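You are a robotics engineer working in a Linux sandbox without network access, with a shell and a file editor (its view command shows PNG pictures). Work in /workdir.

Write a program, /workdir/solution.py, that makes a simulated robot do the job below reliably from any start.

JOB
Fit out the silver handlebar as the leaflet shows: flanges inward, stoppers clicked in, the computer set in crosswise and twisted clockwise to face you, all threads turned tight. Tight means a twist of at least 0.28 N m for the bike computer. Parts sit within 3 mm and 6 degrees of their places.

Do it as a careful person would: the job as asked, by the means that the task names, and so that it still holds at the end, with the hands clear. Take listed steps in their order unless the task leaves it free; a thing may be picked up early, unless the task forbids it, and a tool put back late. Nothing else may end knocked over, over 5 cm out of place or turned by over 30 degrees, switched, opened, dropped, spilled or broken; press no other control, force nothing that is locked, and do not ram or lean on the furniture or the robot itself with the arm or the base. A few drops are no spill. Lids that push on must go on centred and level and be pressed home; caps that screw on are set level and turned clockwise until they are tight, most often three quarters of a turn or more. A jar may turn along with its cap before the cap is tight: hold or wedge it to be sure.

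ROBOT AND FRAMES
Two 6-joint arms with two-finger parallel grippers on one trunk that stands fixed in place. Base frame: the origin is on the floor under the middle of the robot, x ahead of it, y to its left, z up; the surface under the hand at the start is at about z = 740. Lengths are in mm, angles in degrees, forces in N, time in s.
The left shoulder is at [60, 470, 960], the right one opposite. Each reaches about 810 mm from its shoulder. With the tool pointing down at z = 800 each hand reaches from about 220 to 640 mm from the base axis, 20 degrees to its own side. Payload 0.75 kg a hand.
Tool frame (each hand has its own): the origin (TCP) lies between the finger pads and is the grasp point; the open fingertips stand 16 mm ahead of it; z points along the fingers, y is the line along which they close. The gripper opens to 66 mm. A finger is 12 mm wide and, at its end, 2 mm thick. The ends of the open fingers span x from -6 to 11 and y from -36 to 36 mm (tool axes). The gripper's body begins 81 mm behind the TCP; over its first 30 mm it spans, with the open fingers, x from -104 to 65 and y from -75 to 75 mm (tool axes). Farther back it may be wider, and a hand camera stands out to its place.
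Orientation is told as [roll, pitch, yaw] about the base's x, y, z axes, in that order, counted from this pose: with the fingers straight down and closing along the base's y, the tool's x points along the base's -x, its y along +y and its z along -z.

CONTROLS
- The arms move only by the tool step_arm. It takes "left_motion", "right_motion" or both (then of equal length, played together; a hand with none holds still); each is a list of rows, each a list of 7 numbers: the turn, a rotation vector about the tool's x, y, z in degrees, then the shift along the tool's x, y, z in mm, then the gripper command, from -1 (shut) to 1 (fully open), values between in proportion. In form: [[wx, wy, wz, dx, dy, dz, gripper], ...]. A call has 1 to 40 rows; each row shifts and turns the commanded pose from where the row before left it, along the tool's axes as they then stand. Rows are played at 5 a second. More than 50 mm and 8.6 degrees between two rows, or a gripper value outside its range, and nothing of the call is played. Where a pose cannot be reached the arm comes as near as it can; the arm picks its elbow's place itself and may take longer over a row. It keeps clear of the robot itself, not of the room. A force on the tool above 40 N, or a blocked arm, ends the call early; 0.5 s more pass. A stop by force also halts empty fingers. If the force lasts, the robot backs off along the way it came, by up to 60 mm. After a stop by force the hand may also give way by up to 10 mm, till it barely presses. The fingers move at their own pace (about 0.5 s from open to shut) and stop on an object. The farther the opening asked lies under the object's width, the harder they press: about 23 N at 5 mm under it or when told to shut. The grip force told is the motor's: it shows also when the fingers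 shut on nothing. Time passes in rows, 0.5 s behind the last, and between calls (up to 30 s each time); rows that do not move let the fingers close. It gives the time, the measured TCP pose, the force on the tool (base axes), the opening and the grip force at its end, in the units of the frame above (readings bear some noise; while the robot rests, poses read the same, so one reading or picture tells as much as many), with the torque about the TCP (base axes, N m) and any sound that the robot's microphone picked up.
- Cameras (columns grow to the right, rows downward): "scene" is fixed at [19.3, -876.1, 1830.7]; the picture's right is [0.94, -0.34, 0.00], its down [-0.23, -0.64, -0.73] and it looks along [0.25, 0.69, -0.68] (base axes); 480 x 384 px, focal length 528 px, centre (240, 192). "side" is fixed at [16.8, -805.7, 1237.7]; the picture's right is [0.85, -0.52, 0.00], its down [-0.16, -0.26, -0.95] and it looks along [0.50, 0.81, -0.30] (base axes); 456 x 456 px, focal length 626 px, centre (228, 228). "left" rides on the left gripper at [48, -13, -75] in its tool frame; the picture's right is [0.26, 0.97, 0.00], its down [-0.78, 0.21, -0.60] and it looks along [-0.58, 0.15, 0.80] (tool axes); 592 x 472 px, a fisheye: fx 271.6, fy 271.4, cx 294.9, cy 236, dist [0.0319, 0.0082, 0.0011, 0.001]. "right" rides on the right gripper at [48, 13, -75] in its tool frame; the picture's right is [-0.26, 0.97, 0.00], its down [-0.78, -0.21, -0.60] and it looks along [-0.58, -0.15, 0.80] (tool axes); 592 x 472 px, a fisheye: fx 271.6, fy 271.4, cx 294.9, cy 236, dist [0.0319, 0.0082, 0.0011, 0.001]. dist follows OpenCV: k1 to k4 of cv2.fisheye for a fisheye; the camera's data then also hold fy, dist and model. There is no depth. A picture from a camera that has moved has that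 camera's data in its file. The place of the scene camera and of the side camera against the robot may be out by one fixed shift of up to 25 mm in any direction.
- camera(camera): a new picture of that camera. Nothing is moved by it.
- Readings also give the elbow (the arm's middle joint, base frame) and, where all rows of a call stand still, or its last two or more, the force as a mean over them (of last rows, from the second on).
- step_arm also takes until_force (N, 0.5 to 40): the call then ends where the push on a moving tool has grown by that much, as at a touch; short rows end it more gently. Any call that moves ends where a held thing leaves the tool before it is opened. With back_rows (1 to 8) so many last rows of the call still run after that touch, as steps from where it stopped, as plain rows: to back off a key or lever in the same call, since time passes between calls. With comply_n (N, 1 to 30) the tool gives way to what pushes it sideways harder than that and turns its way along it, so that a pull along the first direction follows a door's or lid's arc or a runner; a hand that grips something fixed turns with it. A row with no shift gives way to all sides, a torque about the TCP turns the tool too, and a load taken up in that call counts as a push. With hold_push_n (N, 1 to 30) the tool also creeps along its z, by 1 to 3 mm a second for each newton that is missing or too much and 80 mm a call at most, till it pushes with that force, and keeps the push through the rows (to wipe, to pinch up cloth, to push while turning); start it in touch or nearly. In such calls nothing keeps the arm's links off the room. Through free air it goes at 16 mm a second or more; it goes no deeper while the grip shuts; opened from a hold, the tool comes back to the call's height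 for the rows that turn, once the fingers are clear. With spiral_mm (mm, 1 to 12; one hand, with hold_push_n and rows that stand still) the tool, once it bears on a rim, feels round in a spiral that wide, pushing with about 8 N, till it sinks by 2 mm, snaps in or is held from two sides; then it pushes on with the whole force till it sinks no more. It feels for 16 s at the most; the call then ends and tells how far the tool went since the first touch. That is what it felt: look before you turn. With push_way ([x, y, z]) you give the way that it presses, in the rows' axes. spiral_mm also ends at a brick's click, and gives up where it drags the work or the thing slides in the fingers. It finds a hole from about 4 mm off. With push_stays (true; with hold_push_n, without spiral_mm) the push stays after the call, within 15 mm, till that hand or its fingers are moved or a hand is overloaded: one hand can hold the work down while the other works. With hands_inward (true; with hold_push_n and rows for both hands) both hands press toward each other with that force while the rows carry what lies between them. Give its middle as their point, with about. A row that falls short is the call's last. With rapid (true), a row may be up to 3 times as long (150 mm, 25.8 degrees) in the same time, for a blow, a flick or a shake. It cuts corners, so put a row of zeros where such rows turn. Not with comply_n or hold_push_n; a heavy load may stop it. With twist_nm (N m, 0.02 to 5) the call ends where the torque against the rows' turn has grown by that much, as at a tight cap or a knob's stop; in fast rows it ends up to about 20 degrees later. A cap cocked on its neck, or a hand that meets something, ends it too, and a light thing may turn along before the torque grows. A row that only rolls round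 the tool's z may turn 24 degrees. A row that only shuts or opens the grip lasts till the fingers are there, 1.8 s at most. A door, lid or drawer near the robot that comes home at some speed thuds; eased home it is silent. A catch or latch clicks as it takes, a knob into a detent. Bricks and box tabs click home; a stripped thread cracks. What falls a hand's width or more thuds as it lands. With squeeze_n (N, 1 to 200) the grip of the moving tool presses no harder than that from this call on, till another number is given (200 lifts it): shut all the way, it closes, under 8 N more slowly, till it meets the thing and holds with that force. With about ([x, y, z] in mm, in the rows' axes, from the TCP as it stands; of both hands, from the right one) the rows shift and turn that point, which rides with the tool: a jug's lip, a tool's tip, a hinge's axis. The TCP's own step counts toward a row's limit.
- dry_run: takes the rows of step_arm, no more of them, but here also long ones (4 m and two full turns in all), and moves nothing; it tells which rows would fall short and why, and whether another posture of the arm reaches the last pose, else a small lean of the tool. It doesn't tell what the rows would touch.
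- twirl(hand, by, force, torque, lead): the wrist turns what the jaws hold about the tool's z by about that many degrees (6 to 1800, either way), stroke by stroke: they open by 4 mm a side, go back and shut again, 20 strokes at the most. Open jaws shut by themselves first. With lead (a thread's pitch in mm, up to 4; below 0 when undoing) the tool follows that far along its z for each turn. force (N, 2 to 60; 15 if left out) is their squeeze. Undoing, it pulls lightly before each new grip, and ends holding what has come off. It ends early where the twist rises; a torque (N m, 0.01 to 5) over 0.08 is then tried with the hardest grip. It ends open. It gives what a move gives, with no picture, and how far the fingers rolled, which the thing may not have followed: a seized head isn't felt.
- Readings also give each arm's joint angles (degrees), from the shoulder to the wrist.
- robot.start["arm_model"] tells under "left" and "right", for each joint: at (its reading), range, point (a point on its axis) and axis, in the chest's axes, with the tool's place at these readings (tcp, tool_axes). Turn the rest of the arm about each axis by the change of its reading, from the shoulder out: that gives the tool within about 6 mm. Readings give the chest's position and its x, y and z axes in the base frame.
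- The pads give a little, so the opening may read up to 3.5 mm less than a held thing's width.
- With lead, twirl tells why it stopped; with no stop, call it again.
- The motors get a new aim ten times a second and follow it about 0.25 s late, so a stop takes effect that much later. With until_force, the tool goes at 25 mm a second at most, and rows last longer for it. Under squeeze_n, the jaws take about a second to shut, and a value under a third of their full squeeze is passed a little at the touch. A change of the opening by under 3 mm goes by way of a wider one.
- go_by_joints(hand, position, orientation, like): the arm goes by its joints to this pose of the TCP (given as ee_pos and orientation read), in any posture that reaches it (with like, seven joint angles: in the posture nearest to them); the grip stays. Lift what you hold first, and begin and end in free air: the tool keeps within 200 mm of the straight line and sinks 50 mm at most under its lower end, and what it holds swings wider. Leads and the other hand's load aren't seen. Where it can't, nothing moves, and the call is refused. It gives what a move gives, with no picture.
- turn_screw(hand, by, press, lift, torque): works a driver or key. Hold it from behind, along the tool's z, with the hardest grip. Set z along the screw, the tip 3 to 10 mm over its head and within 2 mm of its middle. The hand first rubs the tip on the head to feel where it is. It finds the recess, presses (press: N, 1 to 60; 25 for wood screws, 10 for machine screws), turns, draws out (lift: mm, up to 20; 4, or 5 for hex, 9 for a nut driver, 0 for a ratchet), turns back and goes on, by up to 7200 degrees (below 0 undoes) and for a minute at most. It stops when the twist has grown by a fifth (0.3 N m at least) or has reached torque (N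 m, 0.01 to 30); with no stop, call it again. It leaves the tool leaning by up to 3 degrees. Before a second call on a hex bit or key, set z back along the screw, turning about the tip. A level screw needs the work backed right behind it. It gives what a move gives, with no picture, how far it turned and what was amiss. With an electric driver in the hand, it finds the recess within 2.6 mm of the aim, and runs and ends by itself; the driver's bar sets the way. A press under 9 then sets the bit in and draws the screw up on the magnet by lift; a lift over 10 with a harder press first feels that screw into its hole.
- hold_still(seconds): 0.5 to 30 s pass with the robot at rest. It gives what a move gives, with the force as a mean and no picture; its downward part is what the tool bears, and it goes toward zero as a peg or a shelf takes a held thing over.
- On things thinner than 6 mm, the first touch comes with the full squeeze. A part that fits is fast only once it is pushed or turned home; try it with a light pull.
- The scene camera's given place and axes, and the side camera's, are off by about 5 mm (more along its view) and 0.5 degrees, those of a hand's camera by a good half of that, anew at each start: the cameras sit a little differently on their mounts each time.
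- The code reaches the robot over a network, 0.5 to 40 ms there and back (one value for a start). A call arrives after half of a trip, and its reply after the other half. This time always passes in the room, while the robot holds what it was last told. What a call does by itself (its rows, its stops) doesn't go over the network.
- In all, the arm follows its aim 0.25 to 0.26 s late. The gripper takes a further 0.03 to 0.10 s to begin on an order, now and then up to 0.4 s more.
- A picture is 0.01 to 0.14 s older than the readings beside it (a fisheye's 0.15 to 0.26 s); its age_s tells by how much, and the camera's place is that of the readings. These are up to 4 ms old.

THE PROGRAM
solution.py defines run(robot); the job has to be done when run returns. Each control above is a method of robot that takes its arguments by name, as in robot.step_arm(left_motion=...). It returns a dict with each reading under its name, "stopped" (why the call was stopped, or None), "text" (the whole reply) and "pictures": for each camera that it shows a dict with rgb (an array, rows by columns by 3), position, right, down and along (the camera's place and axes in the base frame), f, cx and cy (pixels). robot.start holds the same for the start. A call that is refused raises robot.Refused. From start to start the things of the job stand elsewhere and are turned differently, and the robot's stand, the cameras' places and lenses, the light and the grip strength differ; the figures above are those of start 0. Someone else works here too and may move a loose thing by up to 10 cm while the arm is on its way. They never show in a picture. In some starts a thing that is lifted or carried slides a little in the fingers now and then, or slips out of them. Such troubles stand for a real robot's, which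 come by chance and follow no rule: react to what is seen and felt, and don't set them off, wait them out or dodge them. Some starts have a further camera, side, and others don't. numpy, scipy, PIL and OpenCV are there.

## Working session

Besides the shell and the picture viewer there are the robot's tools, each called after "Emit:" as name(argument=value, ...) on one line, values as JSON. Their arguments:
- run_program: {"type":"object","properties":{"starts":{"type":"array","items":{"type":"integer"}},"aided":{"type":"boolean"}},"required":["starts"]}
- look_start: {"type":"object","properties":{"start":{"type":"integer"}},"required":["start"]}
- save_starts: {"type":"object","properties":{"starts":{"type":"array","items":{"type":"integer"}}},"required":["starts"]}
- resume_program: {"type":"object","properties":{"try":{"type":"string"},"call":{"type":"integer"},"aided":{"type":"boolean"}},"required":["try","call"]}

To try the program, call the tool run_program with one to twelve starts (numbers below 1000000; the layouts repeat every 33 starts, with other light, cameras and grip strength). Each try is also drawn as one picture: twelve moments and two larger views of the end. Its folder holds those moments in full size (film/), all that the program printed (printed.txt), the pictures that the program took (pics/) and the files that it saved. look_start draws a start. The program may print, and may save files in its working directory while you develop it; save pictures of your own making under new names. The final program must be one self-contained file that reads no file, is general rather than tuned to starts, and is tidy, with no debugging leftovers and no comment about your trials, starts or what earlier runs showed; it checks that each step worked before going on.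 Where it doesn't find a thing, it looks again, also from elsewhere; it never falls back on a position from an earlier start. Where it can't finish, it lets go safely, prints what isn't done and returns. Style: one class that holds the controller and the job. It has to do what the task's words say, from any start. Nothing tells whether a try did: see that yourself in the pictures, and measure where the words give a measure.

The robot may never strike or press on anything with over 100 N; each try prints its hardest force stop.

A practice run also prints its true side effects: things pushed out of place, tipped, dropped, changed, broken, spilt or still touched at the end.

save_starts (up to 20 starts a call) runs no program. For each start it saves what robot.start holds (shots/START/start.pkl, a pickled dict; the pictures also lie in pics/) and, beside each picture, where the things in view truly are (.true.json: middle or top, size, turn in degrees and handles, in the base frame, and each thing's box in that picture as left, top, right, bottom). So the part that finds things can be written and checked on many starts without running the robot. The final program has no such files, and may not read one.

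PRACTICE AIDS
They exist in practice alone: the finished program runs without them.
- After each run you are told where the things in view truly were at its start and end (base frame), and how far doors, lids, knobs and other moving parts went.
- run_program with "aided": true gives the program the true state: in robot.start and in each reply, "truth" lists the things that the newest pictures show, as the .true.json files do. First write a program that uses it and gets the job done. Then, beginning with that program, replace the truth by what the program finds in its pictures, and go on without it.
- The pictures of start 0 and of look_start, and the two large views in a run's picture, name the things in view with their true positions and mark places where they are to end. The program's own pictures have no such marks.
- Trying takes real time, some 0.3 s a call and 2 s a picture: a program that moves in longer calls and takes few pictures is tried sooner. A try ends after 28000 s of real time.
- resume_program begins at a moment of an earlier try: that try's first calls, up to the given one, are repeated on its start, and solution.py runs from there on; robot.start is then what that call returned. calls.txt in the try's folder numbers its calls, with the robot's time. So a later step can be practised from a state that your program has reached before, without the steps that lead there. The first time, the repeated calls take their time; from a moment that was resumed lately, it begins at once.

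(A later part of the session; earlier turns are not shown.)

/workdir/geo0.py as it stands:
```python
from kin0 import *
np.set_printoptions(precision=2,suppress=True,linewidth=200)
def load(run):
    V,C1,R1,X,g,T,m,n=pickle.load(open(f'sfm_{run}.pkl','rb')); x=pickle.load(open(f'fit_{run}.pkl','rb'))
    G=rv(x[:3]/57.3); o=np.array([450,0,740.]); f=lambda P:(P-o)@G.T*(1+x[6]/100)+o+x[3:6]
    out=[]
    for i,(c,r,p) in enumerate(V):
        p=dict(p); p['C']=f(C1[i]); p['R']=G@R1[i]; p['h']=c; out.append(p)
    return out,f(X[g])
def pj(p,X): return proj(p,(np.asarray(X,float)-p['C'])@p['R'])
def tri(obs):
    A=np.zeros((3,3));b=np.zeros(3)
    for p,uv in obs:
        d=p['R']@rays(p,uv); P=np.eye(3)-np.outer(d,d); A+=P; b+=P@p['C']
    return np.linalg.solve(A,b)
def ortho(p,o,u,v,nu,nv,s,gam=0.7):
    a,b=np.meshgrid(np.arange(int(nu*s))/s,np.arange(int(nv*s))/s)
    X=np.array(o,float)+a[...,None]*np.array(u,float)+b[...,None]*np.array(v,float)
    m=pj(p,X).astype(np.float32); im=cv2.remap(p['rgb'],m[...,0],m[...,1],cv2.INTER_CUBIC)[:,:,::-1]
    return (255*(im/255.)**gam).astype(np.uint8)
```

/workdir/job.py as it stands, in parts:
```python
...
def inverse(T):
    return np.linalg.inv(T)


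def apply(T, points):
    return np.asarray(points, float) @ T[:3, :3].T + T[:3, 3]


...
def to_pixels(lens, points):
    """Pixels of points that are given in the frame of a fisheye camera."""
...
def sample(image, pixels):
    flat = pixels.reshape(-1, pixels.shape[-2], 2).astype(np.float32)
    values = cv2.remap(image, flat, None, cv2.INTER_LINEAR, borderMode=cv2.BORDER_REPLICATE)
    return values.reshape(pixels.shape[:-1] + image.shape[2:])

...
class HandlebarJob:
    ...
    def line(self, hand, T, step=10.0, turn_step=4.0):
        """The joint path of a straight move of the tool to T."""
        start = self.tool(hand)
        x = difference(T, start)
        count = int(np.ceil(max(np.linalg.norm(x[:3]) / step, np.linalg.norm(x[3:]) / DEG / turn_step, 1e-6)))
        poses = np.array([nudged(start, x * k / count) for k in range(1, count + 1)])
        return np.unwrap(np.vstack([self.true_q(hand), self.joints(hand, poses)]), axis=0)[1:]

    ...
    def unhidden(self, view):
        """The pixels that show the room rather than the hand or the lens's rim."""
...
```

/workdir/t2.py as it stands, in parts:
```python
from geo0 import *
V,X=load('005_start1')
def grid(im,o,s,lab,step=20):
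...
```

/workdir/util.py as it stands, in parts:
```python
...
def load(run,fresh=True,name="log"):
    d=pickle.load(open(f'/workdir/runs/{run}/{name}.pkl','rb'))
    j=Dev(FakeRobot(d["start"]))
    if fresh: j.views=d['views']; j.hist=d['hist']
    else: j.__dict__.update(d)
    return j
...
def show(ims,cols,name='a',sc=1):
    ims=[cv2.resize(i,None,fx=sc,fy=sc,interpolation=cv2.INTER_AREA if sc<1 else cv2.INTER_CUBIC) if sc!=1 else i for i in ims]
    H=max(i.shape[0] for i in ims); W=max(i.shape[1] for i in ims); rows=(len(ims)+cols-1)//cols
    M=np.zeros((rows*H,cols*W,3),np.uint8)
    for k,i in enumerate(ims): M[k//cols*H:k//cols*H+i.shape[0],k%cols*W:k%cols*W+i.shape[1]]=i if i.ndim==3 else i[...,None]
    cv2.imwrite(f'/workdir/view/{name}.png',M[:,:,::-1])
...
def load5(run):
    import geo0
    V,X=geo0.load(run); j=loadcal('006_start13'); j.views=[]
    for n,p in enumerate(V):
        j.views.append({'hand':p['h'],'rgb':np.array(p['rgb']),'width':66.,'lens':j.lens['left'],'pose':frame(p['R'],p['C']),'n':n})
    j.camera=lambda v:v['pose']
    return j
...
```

```bash
cd /workdir; cat > t7.py <<'E'
from util import *
import geo0
V,X=geo0.load('005_start1'); j=load5('005_start1')
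m=np.array([571.2,-14.9,881.])
def oo(k,o,u,v,nu,nv,s=3):
    im=geo0.ortho(V[k],m+o,u,v,nu,nv,s,0.5)[:,:,::-1].copy()
    for a in range(0,nu,20): cv2.line(im,(a*s,0),(a*s,nv*s),(0,200,200),1); cv2.putText(im,'%d'%(np.dot(o,u)+a if sum(u)>0 else -(np.dot(o,u)+a)),(a*s+2,10),0,.35,(255,255,0),1)
    for b in range(0,nv,20): cv2.line(im,(0,b*s),(nu*s,b*s),(0,200,200),1); cv2.putText(im,'%d'%(np.dot(o,v)+b if sum(v)>0 else -(np.dot(o,v)+b)),(2,b*s+10),0,.35,(255,255,0),1)
    cv2.putText(im,'v%d eye %s'%(k,(V[k]['C']-m).round()),(30,nv*s-8),0,.5,(255,0,0),1)
    return im
for k,v in enumerate(V[:20]): print(k,(v['C']-m).round(),end='; ')
def best(P,n):
    out=[]
    for v in j.views:
        px=to_pixels(v['lens'],apply(inverse(v['pose']),m+np.array(P)))
        if ((px>0)&(px<[591,471])).all() and sample(j.unhidden(v),px[None]).min()>0: out.append((np.linalg.norm(v['pose'][:3,3]-m-np.mean(P,0)),v['n']))
    return [k for _,k in sorted(out)[:n]]
a=best([[-43,-303,-46],[-70,-170,-25],[-90,-226,-15]],5); b=best([[0,0,0],[-135,0,0],[-80,-30,-15]],5); print(a,b)
show([oo(k,[-120,-330,-25],[0,1,0],[1,0,0],200,120) for k in a[:3]]+[oo(k,[-170,-100,-10],[0,1,0],[1,0,0],200,200) for k in b[:3]],3,'a',.9)
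E
python3 t7.py
```

```text
0 [-216. -272.  205.]; 1 [-198. -123.  215.]; 2 [-211.  -16.  212.]; 3 [-207.  -15.  210.]; 4 [-194. -173.  223.]; 5 [-164. -358.  215.]; 6 [-168. -262.  181.]; 7 [-165. -162.  222.]; 8 [-165. -407.  114.]; 9 [-166. -426.   90.]; 10 [-161. -463.   56.]; 11 [-225. -429.  116.]; 12 [-249. -310.  119.]; 13 [-296. -307.   69.]; 14 [-318. -146.  106.]; 15 [-358. -195.   90.]; 16 [-316. -274.   28.]; 17 [-288. -243.  153.]; 18 [-224. -163.  227.]; 19 [-136. -214.  189.]; [19, 6, 10, 4, 5] [3, 2, 14, 28, 35]
```

View /workdir/view/a.png

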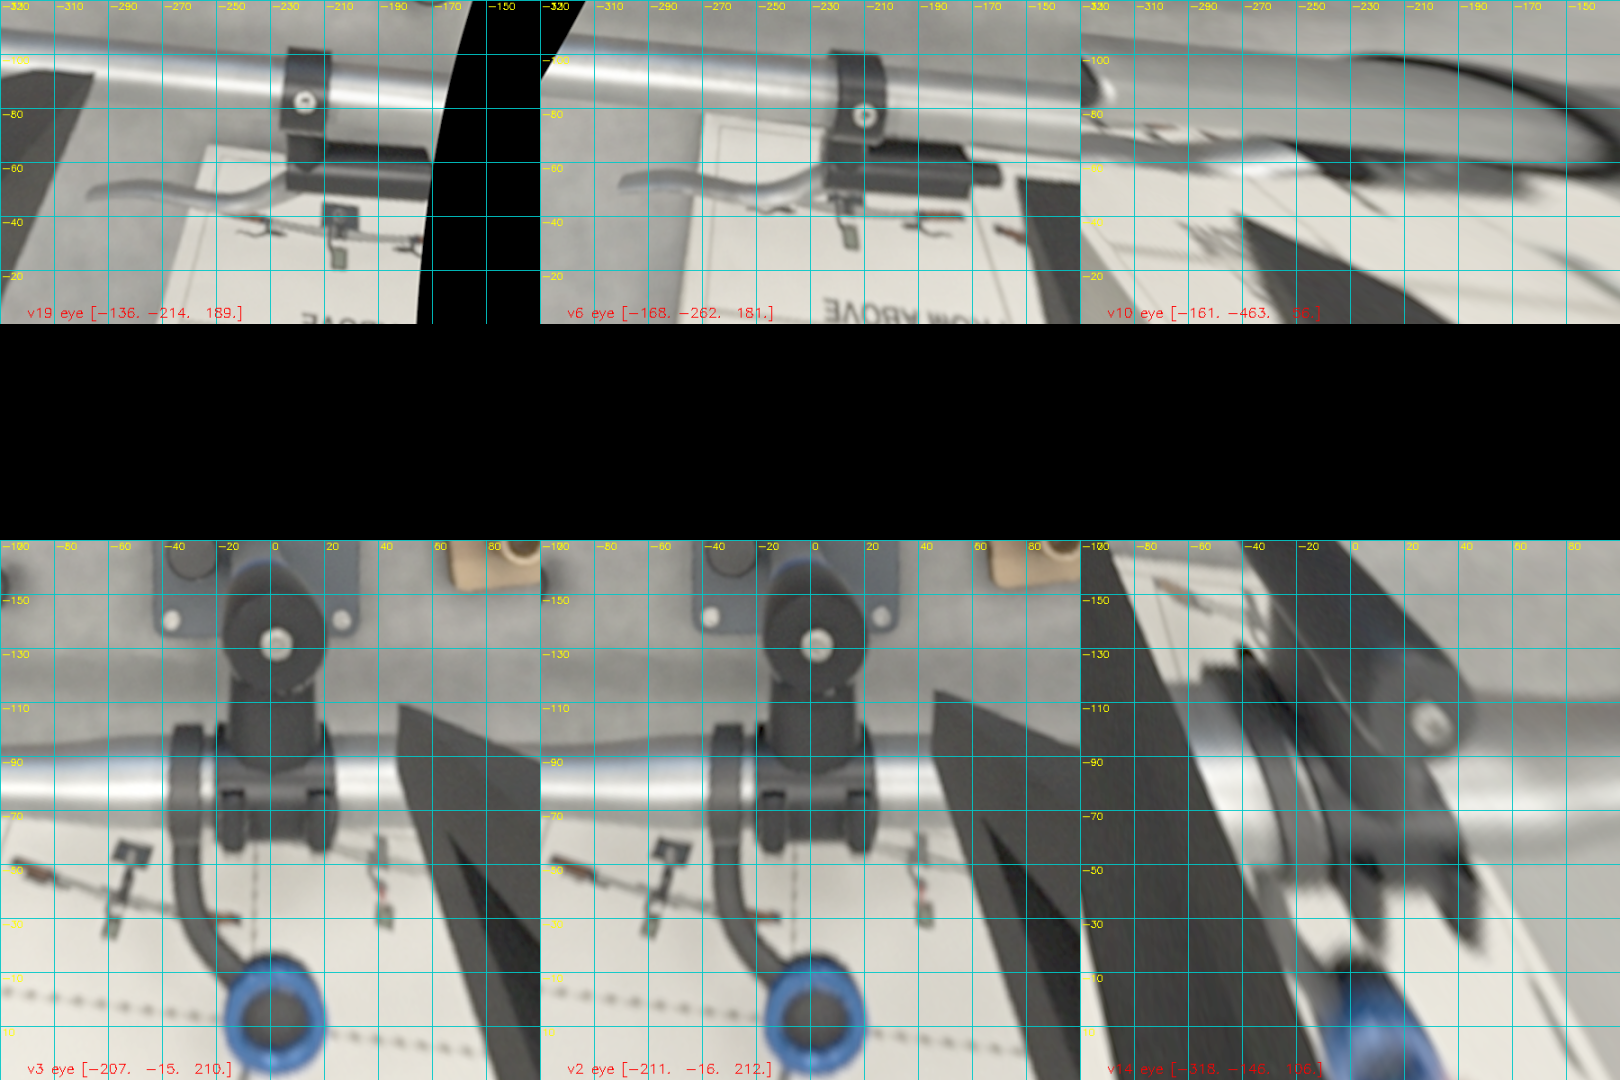

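```bash
cd /workdir; ls; ls src runs; wc -l src/*; cat build.sh; cat src/00_head.py
```

```text
__pycache__
build.sh
cal_006_start0.pkl
cal_006_start13.pkl
cal_006_start24.pkl
cal_006_start3.pkl
cal_006_start41.pkl
cal_006_start55.pkl
fit0.py
fit_005_start1.pkl
fit_005_start7.pkl
geo0.py
job.py
kin0.py
lib0.py
mont.py
mounts.pkl
pics
runs
sfm.py
sfm_005_start1.pkl
sfm_005_start7.pkl
shots
solution.py
src
start0
survey.py
survey.txt
t1.py
t2.py
t3.py
t4.py
t5.py
t6.py
t7.py
t8.py
util.py
view
runs:
002_start1
004_start1
005_start1
005_start7
006_start0
006_start13
006_start24
006_start3
006_start41
006_start55
007_start13
008_start13
009_start13
010_start13
011_start13
012_start13
013_start13
014_start13

src:
00_head.py
05_shapes.py
10_arm.py
20_calib.py
30_vision.py
dev_base.py
e1.py
e2.py
e3.py
e4.py
ex_lib.py
  113 src/00_head.py
   56 src/05_shapes.py
  189 src/10_arm.py
   94 src/20_calib.py
   98 src/30_vision.py
   41 src/dev_base.py
   29 src/e1.py
   24 src/e2.py
   37 src/e3.py
   11 src/e4.py
   35 src/ex_lib.py
  727 total
#!/bin/bash
# build.sh [experiment]
cd /workdir/src
if [ -z "$1" ]; then cat [0-9]*.py > ../solution.py; else cat $(ls [0-8]*.py) dev_base.py $1 > ../solution.py; fi
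cat $(ls [0-8]*.py) dev_base.py > ../job.py
python3 -m py_compile ../solution.py
"""Fits out the handlebar: collar, grip, collar and stopper on each side, then the computer."""
import cv2
import numpy as np
from scipy.ndimage import gaussian_filter1d, maximum_filter1d, minimum_filter1d
from scipy.spatial.transform import Rotation

HANDS = ("right", "left")
SIDE = {"right": -1.0, "left": 1.0}
EX, EY, EZ = np.eye(3)
DEG = np.pi / 180
TABLE = 740.0
OPEN = 66.0


def unit(v):
    v = np.asarray(v, float)
    return v / (np.linalg.norm(v, axis=-1, keepdims=True) + 1e-12)


def turn(v):
    """Rotation matrices of rotation vectors."""
    return Rotation.from_rotvec(np.array(v, float)).as_matrix()


def turn_of(R):
    return Rotation.from_matrix(np.array(R, float)).as_rotvec()


def about(axis, angle):
    """Rotation matrices about the coordinate axis 0, 1 or 2."""
    angle = np.asarray(angle, float)
    R = np.zeros(angle.shape + (3, 3))
    i, j = (axis + 1) % 3, (axis + 2) % 3
    R[..., axis, axis] = 1
    R[..., i, i] = R[..., j, j] = np.cos(angle)
    R[..., j, i] = np.sin(angle)
    R[..., i, j] = -np.sin(angle)
    return R


def frame(R=np.eye(3), p=(0, 0, 0)):
    R, p = np.asarray(R, float), np.asarray(p, float)
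    T = np.zeros(np.broadcast_shapes(R.shape[:-2], p.shape[:-1]) + (4, 4))
    T[..., :3, :3], T[..., :3, 3], T[..., 3, 3] = R, p, 1
    return T


def axis_frame(p, z, y):
    """The frame at p with this z axis and its y axis as near as can be to y."""
    z = unit(z)
    x = unit(np.cross(y, z))
    return frame(np.stack([x, np.cross(z, x), z], -1), p)


def inverse(T):
    return np.linalg.inv(T)


def apply(T, points):
    return np.asarray(points, float) @ T[:3, :3].T + T[:3, 3]


def shifted(T, by):
    return frame(p=by) @ T


def nudged(T, x):
    """T shifted by x[:3] and turned about its own origin by x[3:], both in the outer axes."""
    return frame(turn(x[3:6]) @ T[:3, :3], T[:3, 3] + x[:3])


def difference(A, B):
    """The nudge that takes B to A."""
    return np.r_[A[:3, 3] - B[:3, 3], turn_of(A[:3, :3] @ B[:3, :3].T)]


def wrap(angle):
    return (angle + np.pi) % (2 * np.pi) - np.pi


def downward(p, yaw=0.0, lean=0.0):
    """A tool pose: fingers down, leant away from the camera's side, then turned about the vertical."""
    return frame(about(2, yaw * DEG) @ about(1, np.pi - lean * DEG), p)


def holding(part, along=0.0, roll=0.0, pitch=0.0, depth=3.0):
    """The tool pose whose pads lie across the part's z axis, with the camera on the side that this axis points to."""
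    across = np.array([[0, -1, 0], [0, 0, -1], [1, 0, 0]])
    return part @ frame(about(2, roll * DEG) @ across @ about(1, pitch * DEG), along * EZ) @ frame(p=(-3.5, 0, -depth))


def to_pixels(lens, points):
    """Pixels of points that are given in the frame of a fisheye camera."""
    r = np.hypot(points[..., 0], points[..., 1]) + 1e-9
    angle = np.arctan2(r, points[..., 2])
    scale = angle * np.polyval(np.r_[lens["dist"][::-1], 1], angle ** 2) / r
    return np.stack([lens["cx"] + lens["f"] * scale * points[..., 0],
                     lens["cy"] + lens["fy"] * scale * points[..., 1]], -1)


def to_rays(lens, pixels):
    x, y = (pixels[..., 0] - lens["cx"]) / lens["f"], (pixels[..., 1] - lens["cy"]) / lens["fy"]
    r = angle = np.hypot(x, y) + 1e-9
    for _ in range(6):
        angle = r / np.polyval(np.r_[lens["dist"][::-1], 1], angle ** 2)
    return np.stack([np.sin(angle) * x / r, np.sin(angle) * y / r, np.cos(angle)], -1)


def sample(image, pixels):
    flat = pixels.reshape(-1, pixels.shape[-2], 2).astype(np.float32)
    values = cv2.remap(image, flat, None, cv2.INTER_LINEAR, borderMode=cv2.BORDER_REPLICATE)
    return values.reshape(pixels.shape[:-1] + image.shape[2:])
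```

```bash
cd /workdir; cat src/05_shapes.py src/10_arm.py
```

```text
# A solid is a stack of tubes (from, to, inner radius, outer radius) along its own z; a core widens it to a rounded box.
COLLAR = {"colour": "blue", "tubes": [(-4.35, 4.35, 11.8, 14.65), (-4.0, 4.0, 11.4, 14.95)]}
GRIP = {"colour": "orange", "tubes": [(-56.8, 53.6, 11.4, 15.0), (53.6, 56.8, 11.4, 18.7)]}
STOPPER = {"colour": "dark", "tubes": [(-4.0, 4.0, 0.0, 15.0), (4.0, 23.0, 0.0, 8.5)]}
COMPUTER = {"colour": "white", "tubes": [(-0.3, 0.0, 0.0, 6.5)], "core": (28.0, 16.0)}
BAR_END = {"colour": "metal", "tubes": [(0.0, 125.0, 0.0, 11.1)], "open": 125.0}
MOUNT = {"colour": "blue", "tubes": [(-5.5, 0.0, 13.5, 16.5), (-4.5, -1.0, 12.5, 17.7)]}

# The finger as convex pieces: x, distance outward from the pad, z.
FINGER = [[(x, y, 15) for x in (-2, 9.5) for y in (0, 2)] + [(x, y, z) for x, z in ((-17, -58), (24, -46)) for y in (2, 23)],
          [(x, y, z) for x, z in ((22, -45), (30, -50), (31, -58), (22, -70), (-11, -70), (-17, -58)) for y in (2.3, 24)]]


def pierces(solid, eye, points):
    """Whether the lines from the eye through these points meet the solid (all in the solid's frame)."""
    rays = points - eye
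    along = np.where(np.abs(rays[:, 2]) < 1e-6, 1e-6, rays[:, 2])
    nearest = -(rays[:, :2] @ eye[:2]) / (rays[:, :2] ** 2).sum(1)
    met = np.zeros(len(rays), bool)
    for start, end, inner, outer in solid["tubes"]:
        t = np.sort([(start - eye[2]) / along, (end - eye[2]) / along], axis=0)
        t = np.vstack([t, np.clip(nearest, t[0], t[1])])
        off = np.abs(eye[:2] + t[..., None] * rays[:, :2]) - solid.get("core", 0)
        radius = np.linalg.norm(np.maximum(off, 0), axis=-1)
        met |= (radius.min(0) < outer) & (radius.max(0) >= inner)
    return met


def outline(solid, eye):
    """Points on the solid's silhouette as seen from the eye, and the outward direction at each."""
    core = np.r_[solid.get("core", (0, 0)), 0]
    angle = (np.arange(48) + 0.5) * np.pi / 24
    radial = np.c_[np.cos(angle), np.sin(angle), np.zeros(48)]
    points, tangents = [], []
    for start, end, inner, outer in solid["tubes"]:
        for z in {start, end} - {solid.get("open")}:
            for radius in {inner, outer} - {0}:
                points.append(radius * radial + np.sign(radial) * core + z * EZ)
                tangents.append(np.cross(EZ, radial))
            for k in (0, 1) if core.any() else ():
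                for side in (-1, 1):
                    run = np.linspace(-core[k], core[k], 15)[:, None] * np.eye(3)[k]
                    points.append(run + side * (core[1 - k] + outer) * np.eye(3)[1 - k] + z * EZ)
                    tangents.append(np.tile(np.eye(3)[k], (15, 1)))
        if not core.any() and np.hypot(*eye[:2]) > outer:
            z = np.arange(start + 1, end - 0.5, 2.0)[:, None] * EZ
            for side in (-1, 1):
                limb = np.arctan2(eye[1], eye[0]) + side * np.arccos(outer / np.hypot(*eye[:2]))
                points.append(z + outer * np.array([np.cos(limb), np.sin(limb), 0]))
                tangents.append(np.tile(EZ, (len(z), 1)))
    points = np.vstack(points)
    normals = unit(np.cross(points - eye, np.vstack(tangents)))
    side = pierces(solid, eye, points - 0.25 * normals) * 1 - pierces(solid, eye, points + 0.25 * normals)
    return points[side != 0], (normals * side[:, None])[side != 0]



class HandlebarJob:
    SEAT_SPREAD = np.r_[4, 4, 5, np.full(3, 0.3 * DEG)]
    FRICTION = np.array([0.2, 0.55, 0.37, 0.09, 0.07, 0.25]) * DEG
    WEIGHT_GIVE = np.array([[0, 1.6, 0, 0, 0, 0], [0, 0.55, 2.0, 0, 0, 0], [0, 1.4, 0, 9.0, 4.7, 60]]) * DEG / 1000
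    VIEW_SPREAD = np.r_[np.full(3, 0.4), np.full(3, 0.06 * DEG)]

    def __init__(self, robot):
        self.robot = robot
        self.reply = robot.start
        self.shoulder, self.limits, self.q, self.aim, self.anchored = {}, {}, {}, {}, {}
        self.offset, self.mount, self.lens = {}, {}, {}
        self.opening = dict.fromkeys(HANDS, OPEN)
        for hand in HANDS:
            self.learn_arm(hand)

    # ------------------------------------------------------------------ kinematics

    def learn_arm(self, hand):
        start = self.robot.start
        model = start["arm_model"][hand]
        point = np.array(model["point"])
        self.shoulder[hand] = point[1] + start["chest position"]
        self.links = np.linalg.norm([point[3] - point[1], point[5] - point[3], model["tcp"] - point[5]], axis=1)
        self.offset[hand] = np.zeros(6)
        self.q[hand] = self.joints(hand, self.reading(hand), np.array([0, 0, 1.5, 0, 1.5, 0]))
        self.anchor(hand)
        used = [0, 1, 3, 4, 5, 6]
        zero = (self.q[hand] - np.array(model["at"])[used] * DEG) * [0, 1, 1, 0, 0, 0]
        self.limits[hand] = (np.array(model["range"])[used] * DEG).T + zero
        picture = start["pictures"][hand]
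        self.lens[hand] = {k: np.array(picture[k], float) for k in ("f", "fy", "cx", "cy", "dist")}
        self.mount[hand] = inverse(self.reading(hand)) @ axis_frame(picture["position"], picture["along"], picture["down"])

    def reading(self, hand):
        R = Rotation.from_euler("xyz", self.reply[hand + "_orientation"], degrees=True).as_matrix()
        return frame(R @ about(1, np.pi), self.reply[hand + "_ee_pos"])

    def chain(self, hand, q):
        """Elbow, wrist, tool pose and joint axes for one or many sets of joint angles."""
        q = np.asarray(q, float)
        waist = about(2, q[..., 0])
        upper = waist @ about(1, q[..., 1])
        fore = upper @ about(1, q[..., 2])
        rolled = fore @ about(2, q[..., 3])
        R = rolled @ about(1, q[..., 4]) @ about(2, q[..., 5])
        elbow = self.shoulder[hand] + self.links[0] * upper[..., 2]
        wrist = elbow + self.links[1] * fore[..., 2]
        axes = np.stack([waist[..., 2], waist[..., 1], waist[..., 1], fore[..., 2], rolled[..., 1], R[..., 2]], -2)
        return elbow, wrist, frame(R, wrist + self.links[2] * R[..., 2]), axes

    def pose(self, hand, q):
        return self.chain(hand, q)[2]

    def jacobian(self, hand, q):
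        elbow, wrist, T, axes = self.chain(hand, q)
        pivots = np.array([self.shoulder[hand]] * 2 + [elbow] + [wrist] * 3)
        return np.vstack([np.cross(axes, T[:3, 3] - pivots).T, axes.T])

    def joints(self, hand, T, near=None):
        """Joint angles for one or many tool poses; out of reach, the elbow's angle is zero."""
        a, b, c = self.links
        w = T[..., :3, 3] - c * T[..., :3, 2] - self.shoulder[hand]
        reach = np.linalg.norm(w, axis=-1)
        waist = np.arctan2(w[..., 1], w[..., 0])
        bend = np.arccos(np.clip((reach ** 2 - a * a - b * b) / (2 * a * b), -1, 1))
        lift = np.arccos(w[..., 2] / reach) - np.arctan2(b * np.sin(bend), a + b * np.cos(bend))
        R = np.swapaxes(about(2, waist) @ about(1, lift + bend), -1, -2) @ T[..., :3, :3]
        q = np.stack([waist, lift, bend, np.arctan2(R[..., 1, 2], R[..., 0, 2]),
                      np.arccos(np.clip(R[..., 2, 2], -1, 1)), np.arctan2(R[..., 2, 1], -R[..., 2, 0])], -1)
        return q if near is None else near + wrap(q - near)

    def true_q(self, hand):
        return self.q[hand] + self.offset[hand]

    def tool(self, hand):
        """Where the tool truly is, by the calibrated model."""
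        return self.pose(hand, self.true_q(hand))

    # ------------------------------------------------------------------ motion

    def take(self, reply):
        self.reply = reply
        for hand in HANDS:
            self.q[hand] = self.joints(hand, self.reading(hand), self.q[hand])

    def play(self, aims, **options):
        """Commands each hand through its list of motor angles, a row for each; tells why it stopped."""
        count = max(len(path) for path in aims.values())
        for first in range(0, count, 40):
            motion = {}
            for hand, path in aims.items():
                rows, before = [], self.pose(hand, self.aim[hand])
                for k in range(first, min(first + 40, count)):
                    self.aim[hand] = np.array(path[min(k, len(path) - 1)], float)
                    after = self.pose(hand, self.aim[hand])
                    step = inverse(before) @ after
                    row = np.r_[turn_of(step[:3, :3]) / DEG, step[:3, 3], 2 * self.opening[hand] / OPEN - 1]
                    rows.append([round(float(v), 5) for v in row])
                    before = after
                motion[hand + "_motion"] = rows
            self.take(self.robot.step_arm(**motion, **options))
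            if self.reply["stopped"]:
                for hand in aims:
                    self.anchor(hand)
                return self.reply["stopped"]
        return None

    def spaced(self, hand, waypoints, step=35.0, turn_step=8.0):
        """A path through waypoints in joint space, in rows of at most these mm and degrees."""
        path = []
        for a, b in zip(waypoints[:-1], waypoints[1:]):
            T = self.pose(hand, np.linspace(a, b, 9))
            mm = np.linalg.norm(np.diff(T[:, :3, 3], axis=0), axis=1).max()
            angle = np.linalg.norm(turn_of(np.swapaxes(T[:-1, :3, :3], 1, 2) @ T[1:, :3, :3]), axis=1).max()
            count = int(np.ceil(8 * max(mm / step, max(angle, np.abs(b - a).max() / 8) / DEG / turn_step, 1e-6)))
            path += list(np.linspace(a, b, count + 1)[1:])
        return path

    def sag(self, hand, q):
        """By how much the motors' aim has to lie past q to bear the arm's weight."""
        elbow, wrist, T, axes = self.chain(hand, q)
        pivots = np.stack([0 * elbow + self.shoulder[hand]] * 2 + [elbow] + [wrist] * 3, -2)
        weights = (elbow, wrist, wrist + T[..., :3, :3] @ [-10, 0, 100])
        return sum(give * np.cross(axes, at[..., None, :] - pivots)[..., 2] for give, at in zip(self.WEIGHT_GIVE, weights))

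    def anchor(self, hand):
        """After a call that has moved the motors' aim by itself, takes that aim to lie where the arm is."""
        self.aim[hand] = self.q[hand] + self.sag(hand, self.q[hand])
        self.anchored[hand] = 0

    def follow(self, paths, free=True, **options):
        """Takes the hands along paths of true joint angles, aiming past each row by the joints' sag and friction."""
        aims, before = {}, {}
        for hand, path in paths.items():
            path = np.vstack([self.q[hand], np.array(path) - self.offset[hand]])
            way = np.tanh(np.diff(path, axis=0) / (0.06 * DEG))
            aims[hand] = self.spaced(hand, np.vstack([self.aim[hand], path[1:] + self.sag(hand, path[1:]) + self.FRICTION * way]), 48, 8.4)
            before[hand] = path[max(len(path) - 4, 0)]
        stopped = self.play(aims, **options)
        for hand in paths if free and not stopped else ():
            q = self.q[hand]
            lag, way = self.aim[hand] - q - self.sag(hand, q), q - before[hand]
            due = np.where(np.abs(way) > 0.2 * DEG, self.FRICTION * np.sign(way), np.clip(lag, -self.FRICTION, self.FRICTION))
            self.anchored[hand] = 1 if np.abs(due - lag).max() > 1.5 * DEG else self.anchored[hand] + 1
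            self.aim[hand] = self.aim[hand] + (due - lag) / min(self.anchored[hand], 4)
        return stopped

    def line(self, hand, T, step=10.0, turn_step=4.0):
        """The joint path of a straight move of the tool to T."""
        start = self.tool(hand)
        x = difference(T, start)
        count = int(np.ceil(max(np.linalg.norm(x[:3]) / step, np.linalg.norm(x[3:]) / DEG / turn_step, 1e-6)))
        poses = np.array([nudged(start, x * k / count) for k in range(1, count + 1)])
        return np.unwrap(np.vstack([self.true_q(hand), self.joints(hand, poses)]), axis=0)[1:]

    def slide(self, hand, T, step=10.0, **options):
        return self.follow({hand: self.line(hand, T, step)}, **options)

    def settle(self, hand, T, within=0.6, tries=6):
        """Corrects the pose in free air until the tool is at T."""
        for _ in range(tries):
            miss = difference(T, self.tool(hand))
            if np.linalg.norm(miss[:3]) < within and np.linalg.norm(miss[3:]) < within * DEG:
                return True
            self.slide(hand, T)
        return False

    def rest(self, hand, rows=2):
        self.play({hand: [self.aim[hand]] * rows})

    def fingers(self, hand, opening, **options):
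        """Opens or shuts the fingers; gives the width they end at."""
        self.opening[hand] = opening
        self.play({hand: [self.aim[hand]] * 3}, **options)
        return self.reply[hand + "_width"]

    # ------------------------------------------------------------------ pictures

    def look(self, hand):
        """A picture of the hand's camera with the state of the arm."""
        rgb = np.array(self.robot.camera(camera=hand)["pictures"][hand]["rgb"], np.uint8)
        return {"hand": hand, "rgb": rgb, "q": self.q[hand].copy(), "width": float(self.reply[hand + "_width"]),
                "lens": self.lens[hand], "fix": np.zeros(6)}

    def camera(self, view):
        hand = view["hand"]
        return nudged(self.pose(hand, view["q"] + self.offset[hand]) @ self.mount[hand], view["fix"])
```

```bash
cd /workdir; cat src/20_calib.py src/30_vision.py
```

```text
    # ------------------------------------------------------------------ self-calibration

    def features(self, view):
        grey = cv2.cvtColor(view["rgb"], cv2.COLOR_RGB2GRAY)
        usable = cv2.erode(self.unhidden(view), np.ones((13, 13), np.uint8))
        keys, words = cv2.SIFT_create(1500, contrastThreshold=0.008).detectAndCompute(grey, usable)
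        pixels = np.array([k.pt for k in keys]) - 0.25
        colour = sample(cv2.blur(view["rgb"], (9, 9)), pixels[None])[0] + 1.0
        tint = np.log(colour[:, :2] / colour[:, 1:])
        plain = np.linalg.norm(tint - np.median(tint, axis=0), axis=1) < 0.05
        return to_rays(view["lens"], pixels), np.sqrt(words / words.sum(1, keepdims=True)), plain

    @staticmethod
    def matches(features, cameras, gate):
        """Features seen in two pictures: the pictures' numbers, both rays, and whether they are grey."""
        found = []
        for i, (rays_i, words_i, plain) in enumerate(features):
            for j, (rays_j, words_j, _) in enumerate(features[:i]):
                base = cameras[j][:3, 3] - cameras[i][:3, 3]
                if np.linalg.norm(base) > 380:
                    continue
                across = unit(np.cross(rays_i @ cameras[i][:3, :3].T, base)) @ cameras[j][:3, :3]
                alike = words_i @ words_j.T
                alike[np.abs(across.astype(np.float32) @ rays_j.T.astype(np.float32)) > gate] = 0
                own, best = np.arange(len(alike)), alike.argmax(1)
                mutual, first = alike.argmax(0)[best] == own, 1 - alike[own, best]
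                alike[own, best] = 0
                good = mutual & (first < 0.55 * (1 - alike.max(1))) & (first < 0.08)
                found += [(i, j, rays_i[k], rays_j[best[k]], plain[k]) for k in own[good]]
        return [np.array(column) for column in zip(*found)]

    @staticmethod
    def match_errors(A, B, rays_a, rays_b):
        """Per match, in radians: how far the rays miss each other and the table; and where they meet."""
        a, b = np.einsum("nij,nj->ni", A[:, :3, :3], rays_a), np.einsum("nij,nj->ni", B[:, :3, :3], rays_b)
        base = B[:, :3, 3] - A[:, :3, 3]
        across_a, across_b = np.cross(a, base), np.cross(b, base)
        miss = (across_a * b).sum(1) / np.sqrt((across_a ** 2).sum(1) + (across_b ** 2).sum(1))
        normal = np.cross(a, b)
        meet = A[:, :3, 3] + a * (-(across_b * normal).sum(1) / (normal ** 2).sum(1))[:, None]
        on_table = A[:, :3, 3] + a * ((TABLE - A[:, 2, 3]) / np.minimum(a[:, 2], -0.05))[:, None]
        height = (np.cross(unit(on_table - B[:, :3, 3]), b) * unit(across_a)).sum(1) / 1.5
        return np.stack([miss, height], 1), meet

    def calibrate(self, views):
        """Finds the joints' zero errors and the cameras' seats from what overlapping pictures share."""
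        count = len(views)
        seats = dict(self.mount)
        spread = np.r_[np.tile(np.r_[np.array([1, .6, .6, 2.5, 2.5, 2.5]) * DEG, self.SEAT_SPREAD], 2),
                       np.tile(self.VIEW_SPREAD, count)]

        def cameras(x):
            for k, hand in enumerate(HANDS):
                self.offset[hand] = x[12 * k:12 * k + 6]
                self.mount[hand] = nudged(seats[hand], x[12 * k + 6:12 * k + 12])
            for view, fix in zip(views, x[24:].reshape(-1, 6)):
                view["fix"] = fix
            return np.array([self.camera(view) for view in views])

        def adjust(x, found, on_table, scales):
            a, b, rays_a, rays_b = found[:4]
            columns = np.concatenate([6 * a[:, None] + np.arange(6), 6 * b[:, None] + np.arange(6)], 1)
            tiny = np.diag([1e-3] * 3 + [1e-6] * 3)
            for scale in scales:
                C = cameras(x)
                chain = np.c_[np.zeros((6 * count, 24)), np.eye(6 * count)]
                for k in range(24):
                    moved = cameras(x + 1e-5 * np.eye(len(x))[k])
                    chain[:, k] = np.concatenate([difference(m, c) for m, c in zip(moved, C)]) / 1e-5
                errors = self.match_errors(C[a], C[b], rays_a, rays_b)[0]
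                J = np.zeros((len(a), 2, 12))
                for k, step in enumerate(tiny):
                    moved = np.array([nudged(c, step) for c in C])
                    J[..., k] = (self.match_errors(moved[a], C[b], rays_a, rays_b)[0] - errors) / step[k]
                    J[..., 6 + k] = (self.match_errors(C[a], moved[b], rays_a, rays_b)[0] - errors) / step[k]
                weight = np.c_[np.ones(len(a)), on_table] / (1 + (errors / scale) ** 2) ** 2 / (1.5 * scale) ** 2
                weight[:, 1] *= np.abs(errors[:, 0]) < 2 * scale
                H, g = np.zeros((6 * count, 6 * count)), np.zeros(6 * count)
                np.add.at(H, (columns[:, :, None], columns[:, None, :]), np.einsum("nri,nr,nrj->nij", J, weight, J))
                np.add.at(g, columns, np.einsum("nri,nr->ni", J, weight * errors))
                x = x - np.linalg.solve(chain.T @ H @ chain + np.diag(spread ** -2), chain.T @ g + x / spread ** 2)
            C = cameras(x)
            return (x,) + self.match_errors(C[a], C[b], rays_a, rays_b)

        features = [self.features(view) for view in views]
        x = np.zeros(len(spread))
        found = self.matches(features, cameras(x), 0.2)
        x, errors, meet = adjust(x, found, np.zeros(len(found[0])), np.geomspace(0.1, 0.002, 10))
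        found = self.matches(features, cameras(x), 0.012)
        x, errors, meet = adjust(x, found, np.zeros(len(found[0])), [0.003, 0.002])
        on_table = (found[4] & (np.abs(meet - [470, 0, TABLE]) < [210, 520, 20]).all(1) & (np.abs(errors[:, 0]) < 0.003))
        x, errors, meet = adjust(x, found, on_table, [0.03, 0.015, 0.008, 0.004, 0.002, 0.0015, 0.0015, 0.0015])
        return int((np.abs(errors[on_table]) < 0.003).all(1).sum())

    # ------------------------------------------------------------------ fitting outlines

    def unhidden(self, view):
        """The pixels that show the room rather than the hand or the lens's rim."""
        if "free" not in view:
            lens, seat = view["lens"], self.mount[view["hand"]]
            size = view["rgb"].shape[1::-1]
            grid = np.stack(np.meshgrid(np.linspace(0, size[0], 74), np.linspace(0, size[1], 59)), -1)
            rays = to_rays(lens, grid)
            margin = np.minimum(rays @ seat[2, :3] - 0.2, rays[..., 2] - 0.44).astype(np.float32)
            free = (cv2.resize(margin, size) > 0).astype(np.uint8)
            for side in (-1, 1):
                for piece in FINGER:
                    corners = apply(inverse(seat), (np.array(piece) + EY * view["width"] / 2) * [1, side, 1])
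                    flat = corners[:, :2] / np.maximum(corners[:, 2:], 1)
                    hull = unit(corners[cv2.convexHull(flat.astype(np.float32), returnPoints=False)[:, 0]])
                    edge = np.linspace(hull, np.roll(hull, -1, 0), 8, axis=1).reshape(-1, 3)
                    cv2.fillPoly(free, [np.round(to_pixels(lens, edge)).astype(np.int32)], 0)
            view["free"] = cv2.erode(free, np.ones((5, 5), np.uint8))
        return view["free"]

    def balanced(self, view):
        """The picture scaled so that the table's grey is one in each channel."""
        rgb = view["rgb"].astype(np.float32)
        usable = rgb[::4, ::4][self.unhidden(view)[::4, ::4] > 0] + 1
        tint = np.log(usable[:, :2] / usable[:, 1:])
        grey = (np.abs(tint) < 0.2).all(1) & (usable[:, 1] > 45) & (usable.max(1) < 245)
        grey &= (np.abs(tint - np.median(tint[grey], axis=0)) < 0.05).all(1)
        return rgb / np.median(usable[grey], axis=0)

    def evidence(self, view, colour):
        """A picture that is the higher the more a pixel has this colour."""
        if colour not in view:
            rgb = view["plain"] if "plain" in view else cv2.GaussianBlur(self.balanced(view), (0, 0), 0.6)
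            red, green, blue = np.moveaxis(rgb, -1, 0)
            light = rgb.mean(2)
            view[colour] = {"blue": lambda: np.clip((blue - red) / (light + 0.25), 0, 1),
                            "orange": lambda: np.clip((red - green) / (light + 0.25) - 0.15, 0, 1),
                            "dark": lambda: np.clip(1.2 - 1.2 * rgb.max(2), 0, 1),
                            "white": lambda: np.clip(light - 0.4, 0, 1.2),
                            "plain": lambda: rgb,
                            "metal": lambda: 1.5 * np.log(rgb + 0.2)}[colour]()
        return view[colour]

    def edges(self, solid, T, view, reach):
        """For each outline point in sight: its direction, how far off the picture's edge is (mm), pixels per mm, contrast."""
        local = inverse(self.camera(view)) @ T
        points, normals = outline(solid, inverse(local)[:3, 3])
        pixels = to_pixels(view["lens"], apply(local, points))
        across = (to_pixels(view["lens"], apply(local, points + 0.1 * normals)) - pixels) / 0.1
        scale = np.linalg.norm(across, axis=1)
        free = cv2.copyMakeBorder(self.unhidden(view), 1, 1, 1, 1, cv2.BORDER_CONSTANT, value=0)
        seen = sample(free, pixels[:, None] + 1 + unit(across)[:, None] * np.array([[-2], [2]])).min(1) > 0
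        if seen.sum() < 4:
            return None
        points, normals, pixels, across, scale = (a[seen] for a in (points, normals, pixels, across, scale))
        half = int(np.ceil(2 * np.clip(reach * np.median(scale), 1.5, 30)))
        steps = np.arange(-half - 6, half + 7) / 2
        probes = pixels[:, None] + steps[:, None] * unit(across)[:, None]
        sideways = unit(across)[:, None, ::-1] * [1, -1]
        fall, change = (np.mean([sample(self.evidence(view, colour), probes + k * sideways) for k in (-1, 0, 1)], axis=0)
                        for colour in (solid["colour"], "plain"))
        fall, change = fall[:, :-4] - fall[:, 4:], change[:, :-4] - change[:, 4:]
        if fall.ndim == 3:
            fall = np.linalg.norm(fall - gaussian_filter1d(fall, 4, axis=1), axis=2)
        fall = fall * (minimum_filter1d(sample(free, probes + 1), 5, axis=1)[:, 2:-2] > 0)
        fall = (fall * (fall >= maximum_filter1d(fall, 3, axis=1)))[:, 4:-4]
        rows, best = np.arange(len(fall)), (fall / (1 + (2 * steps[6:-6] / half) ** 2)).argmax(1)
        # The colour score finds the edge; the plain colours, which blur evenly, place it.
        near = change[rows[:, None], best[:, None] + np.arange(1, 8)]
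        near = (near * unit(near[:, 2:5].sum(1))[:, None]).sum(2)
        peak = near[:, 1:-1].argmax(1)
        before, top, after = (near[rows, peak + k] for k in range(3))
        between = np.clip((after - before) / np.maximum(2 * top - before - after, 1e-6), -1, 1) / 2
        return points, normals, (steps[6:-6][best] + (peak - 2 + between) / 2) / scale, scale, fall[rows, best]

    def fit(self, solid, guess, views, spread, reaches=(6, 4, 2.5, 1.5, 1, 0.7)):
        """Lays the solid's outline on the pictures' edges; gives its pose and the share of the outline that is met.

        spread holds the guess's uncertainty along and about the solid's own axes, in mm and degrees."""
        T, share = guess, 0.0
        firmness = np.diag((np.array(spread) * np.repeat([1, DEG], 3)) ** -2.0)
        for reach in reaches:
            found = [e for e in (self.edges(solid, T, view, reach) for view in views) if e]
            if not found:
                return guess, 0.0
            points, normals, off, scale, contrast = (np.concatenate(column) for column in zip(*found))
            J = np.c_[normals, np.cross(points, normals)]
            trust = np.clip(contrast / 0.15, 0, 1) ** 2 * (contrast > 0.03)
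            noise = np.maximum(0.5 / scale + 0.1, reach / 4)
            gone, x = difference(inverse(guess) @ T, np.eye(4)), np.zeros(6)
            for width in (3, 2, 1.5, 1.5):
                weight = trust / (1 + ((off - J @ x) / (width * noise)) ** 2) ** 2 / (8 * noise ** 2)
                x = np.linalg.solve(J.T @ (J * weight[:, None]) + firmness, J.T @ (weight * off) - firmness @ gone)
            T = T @ nudged(np.eye(4), x)
            share = (trust * (np.abs(off - J @ x) < 2 * noise)).sum() / max(len(off), 25)
        return T, share
```

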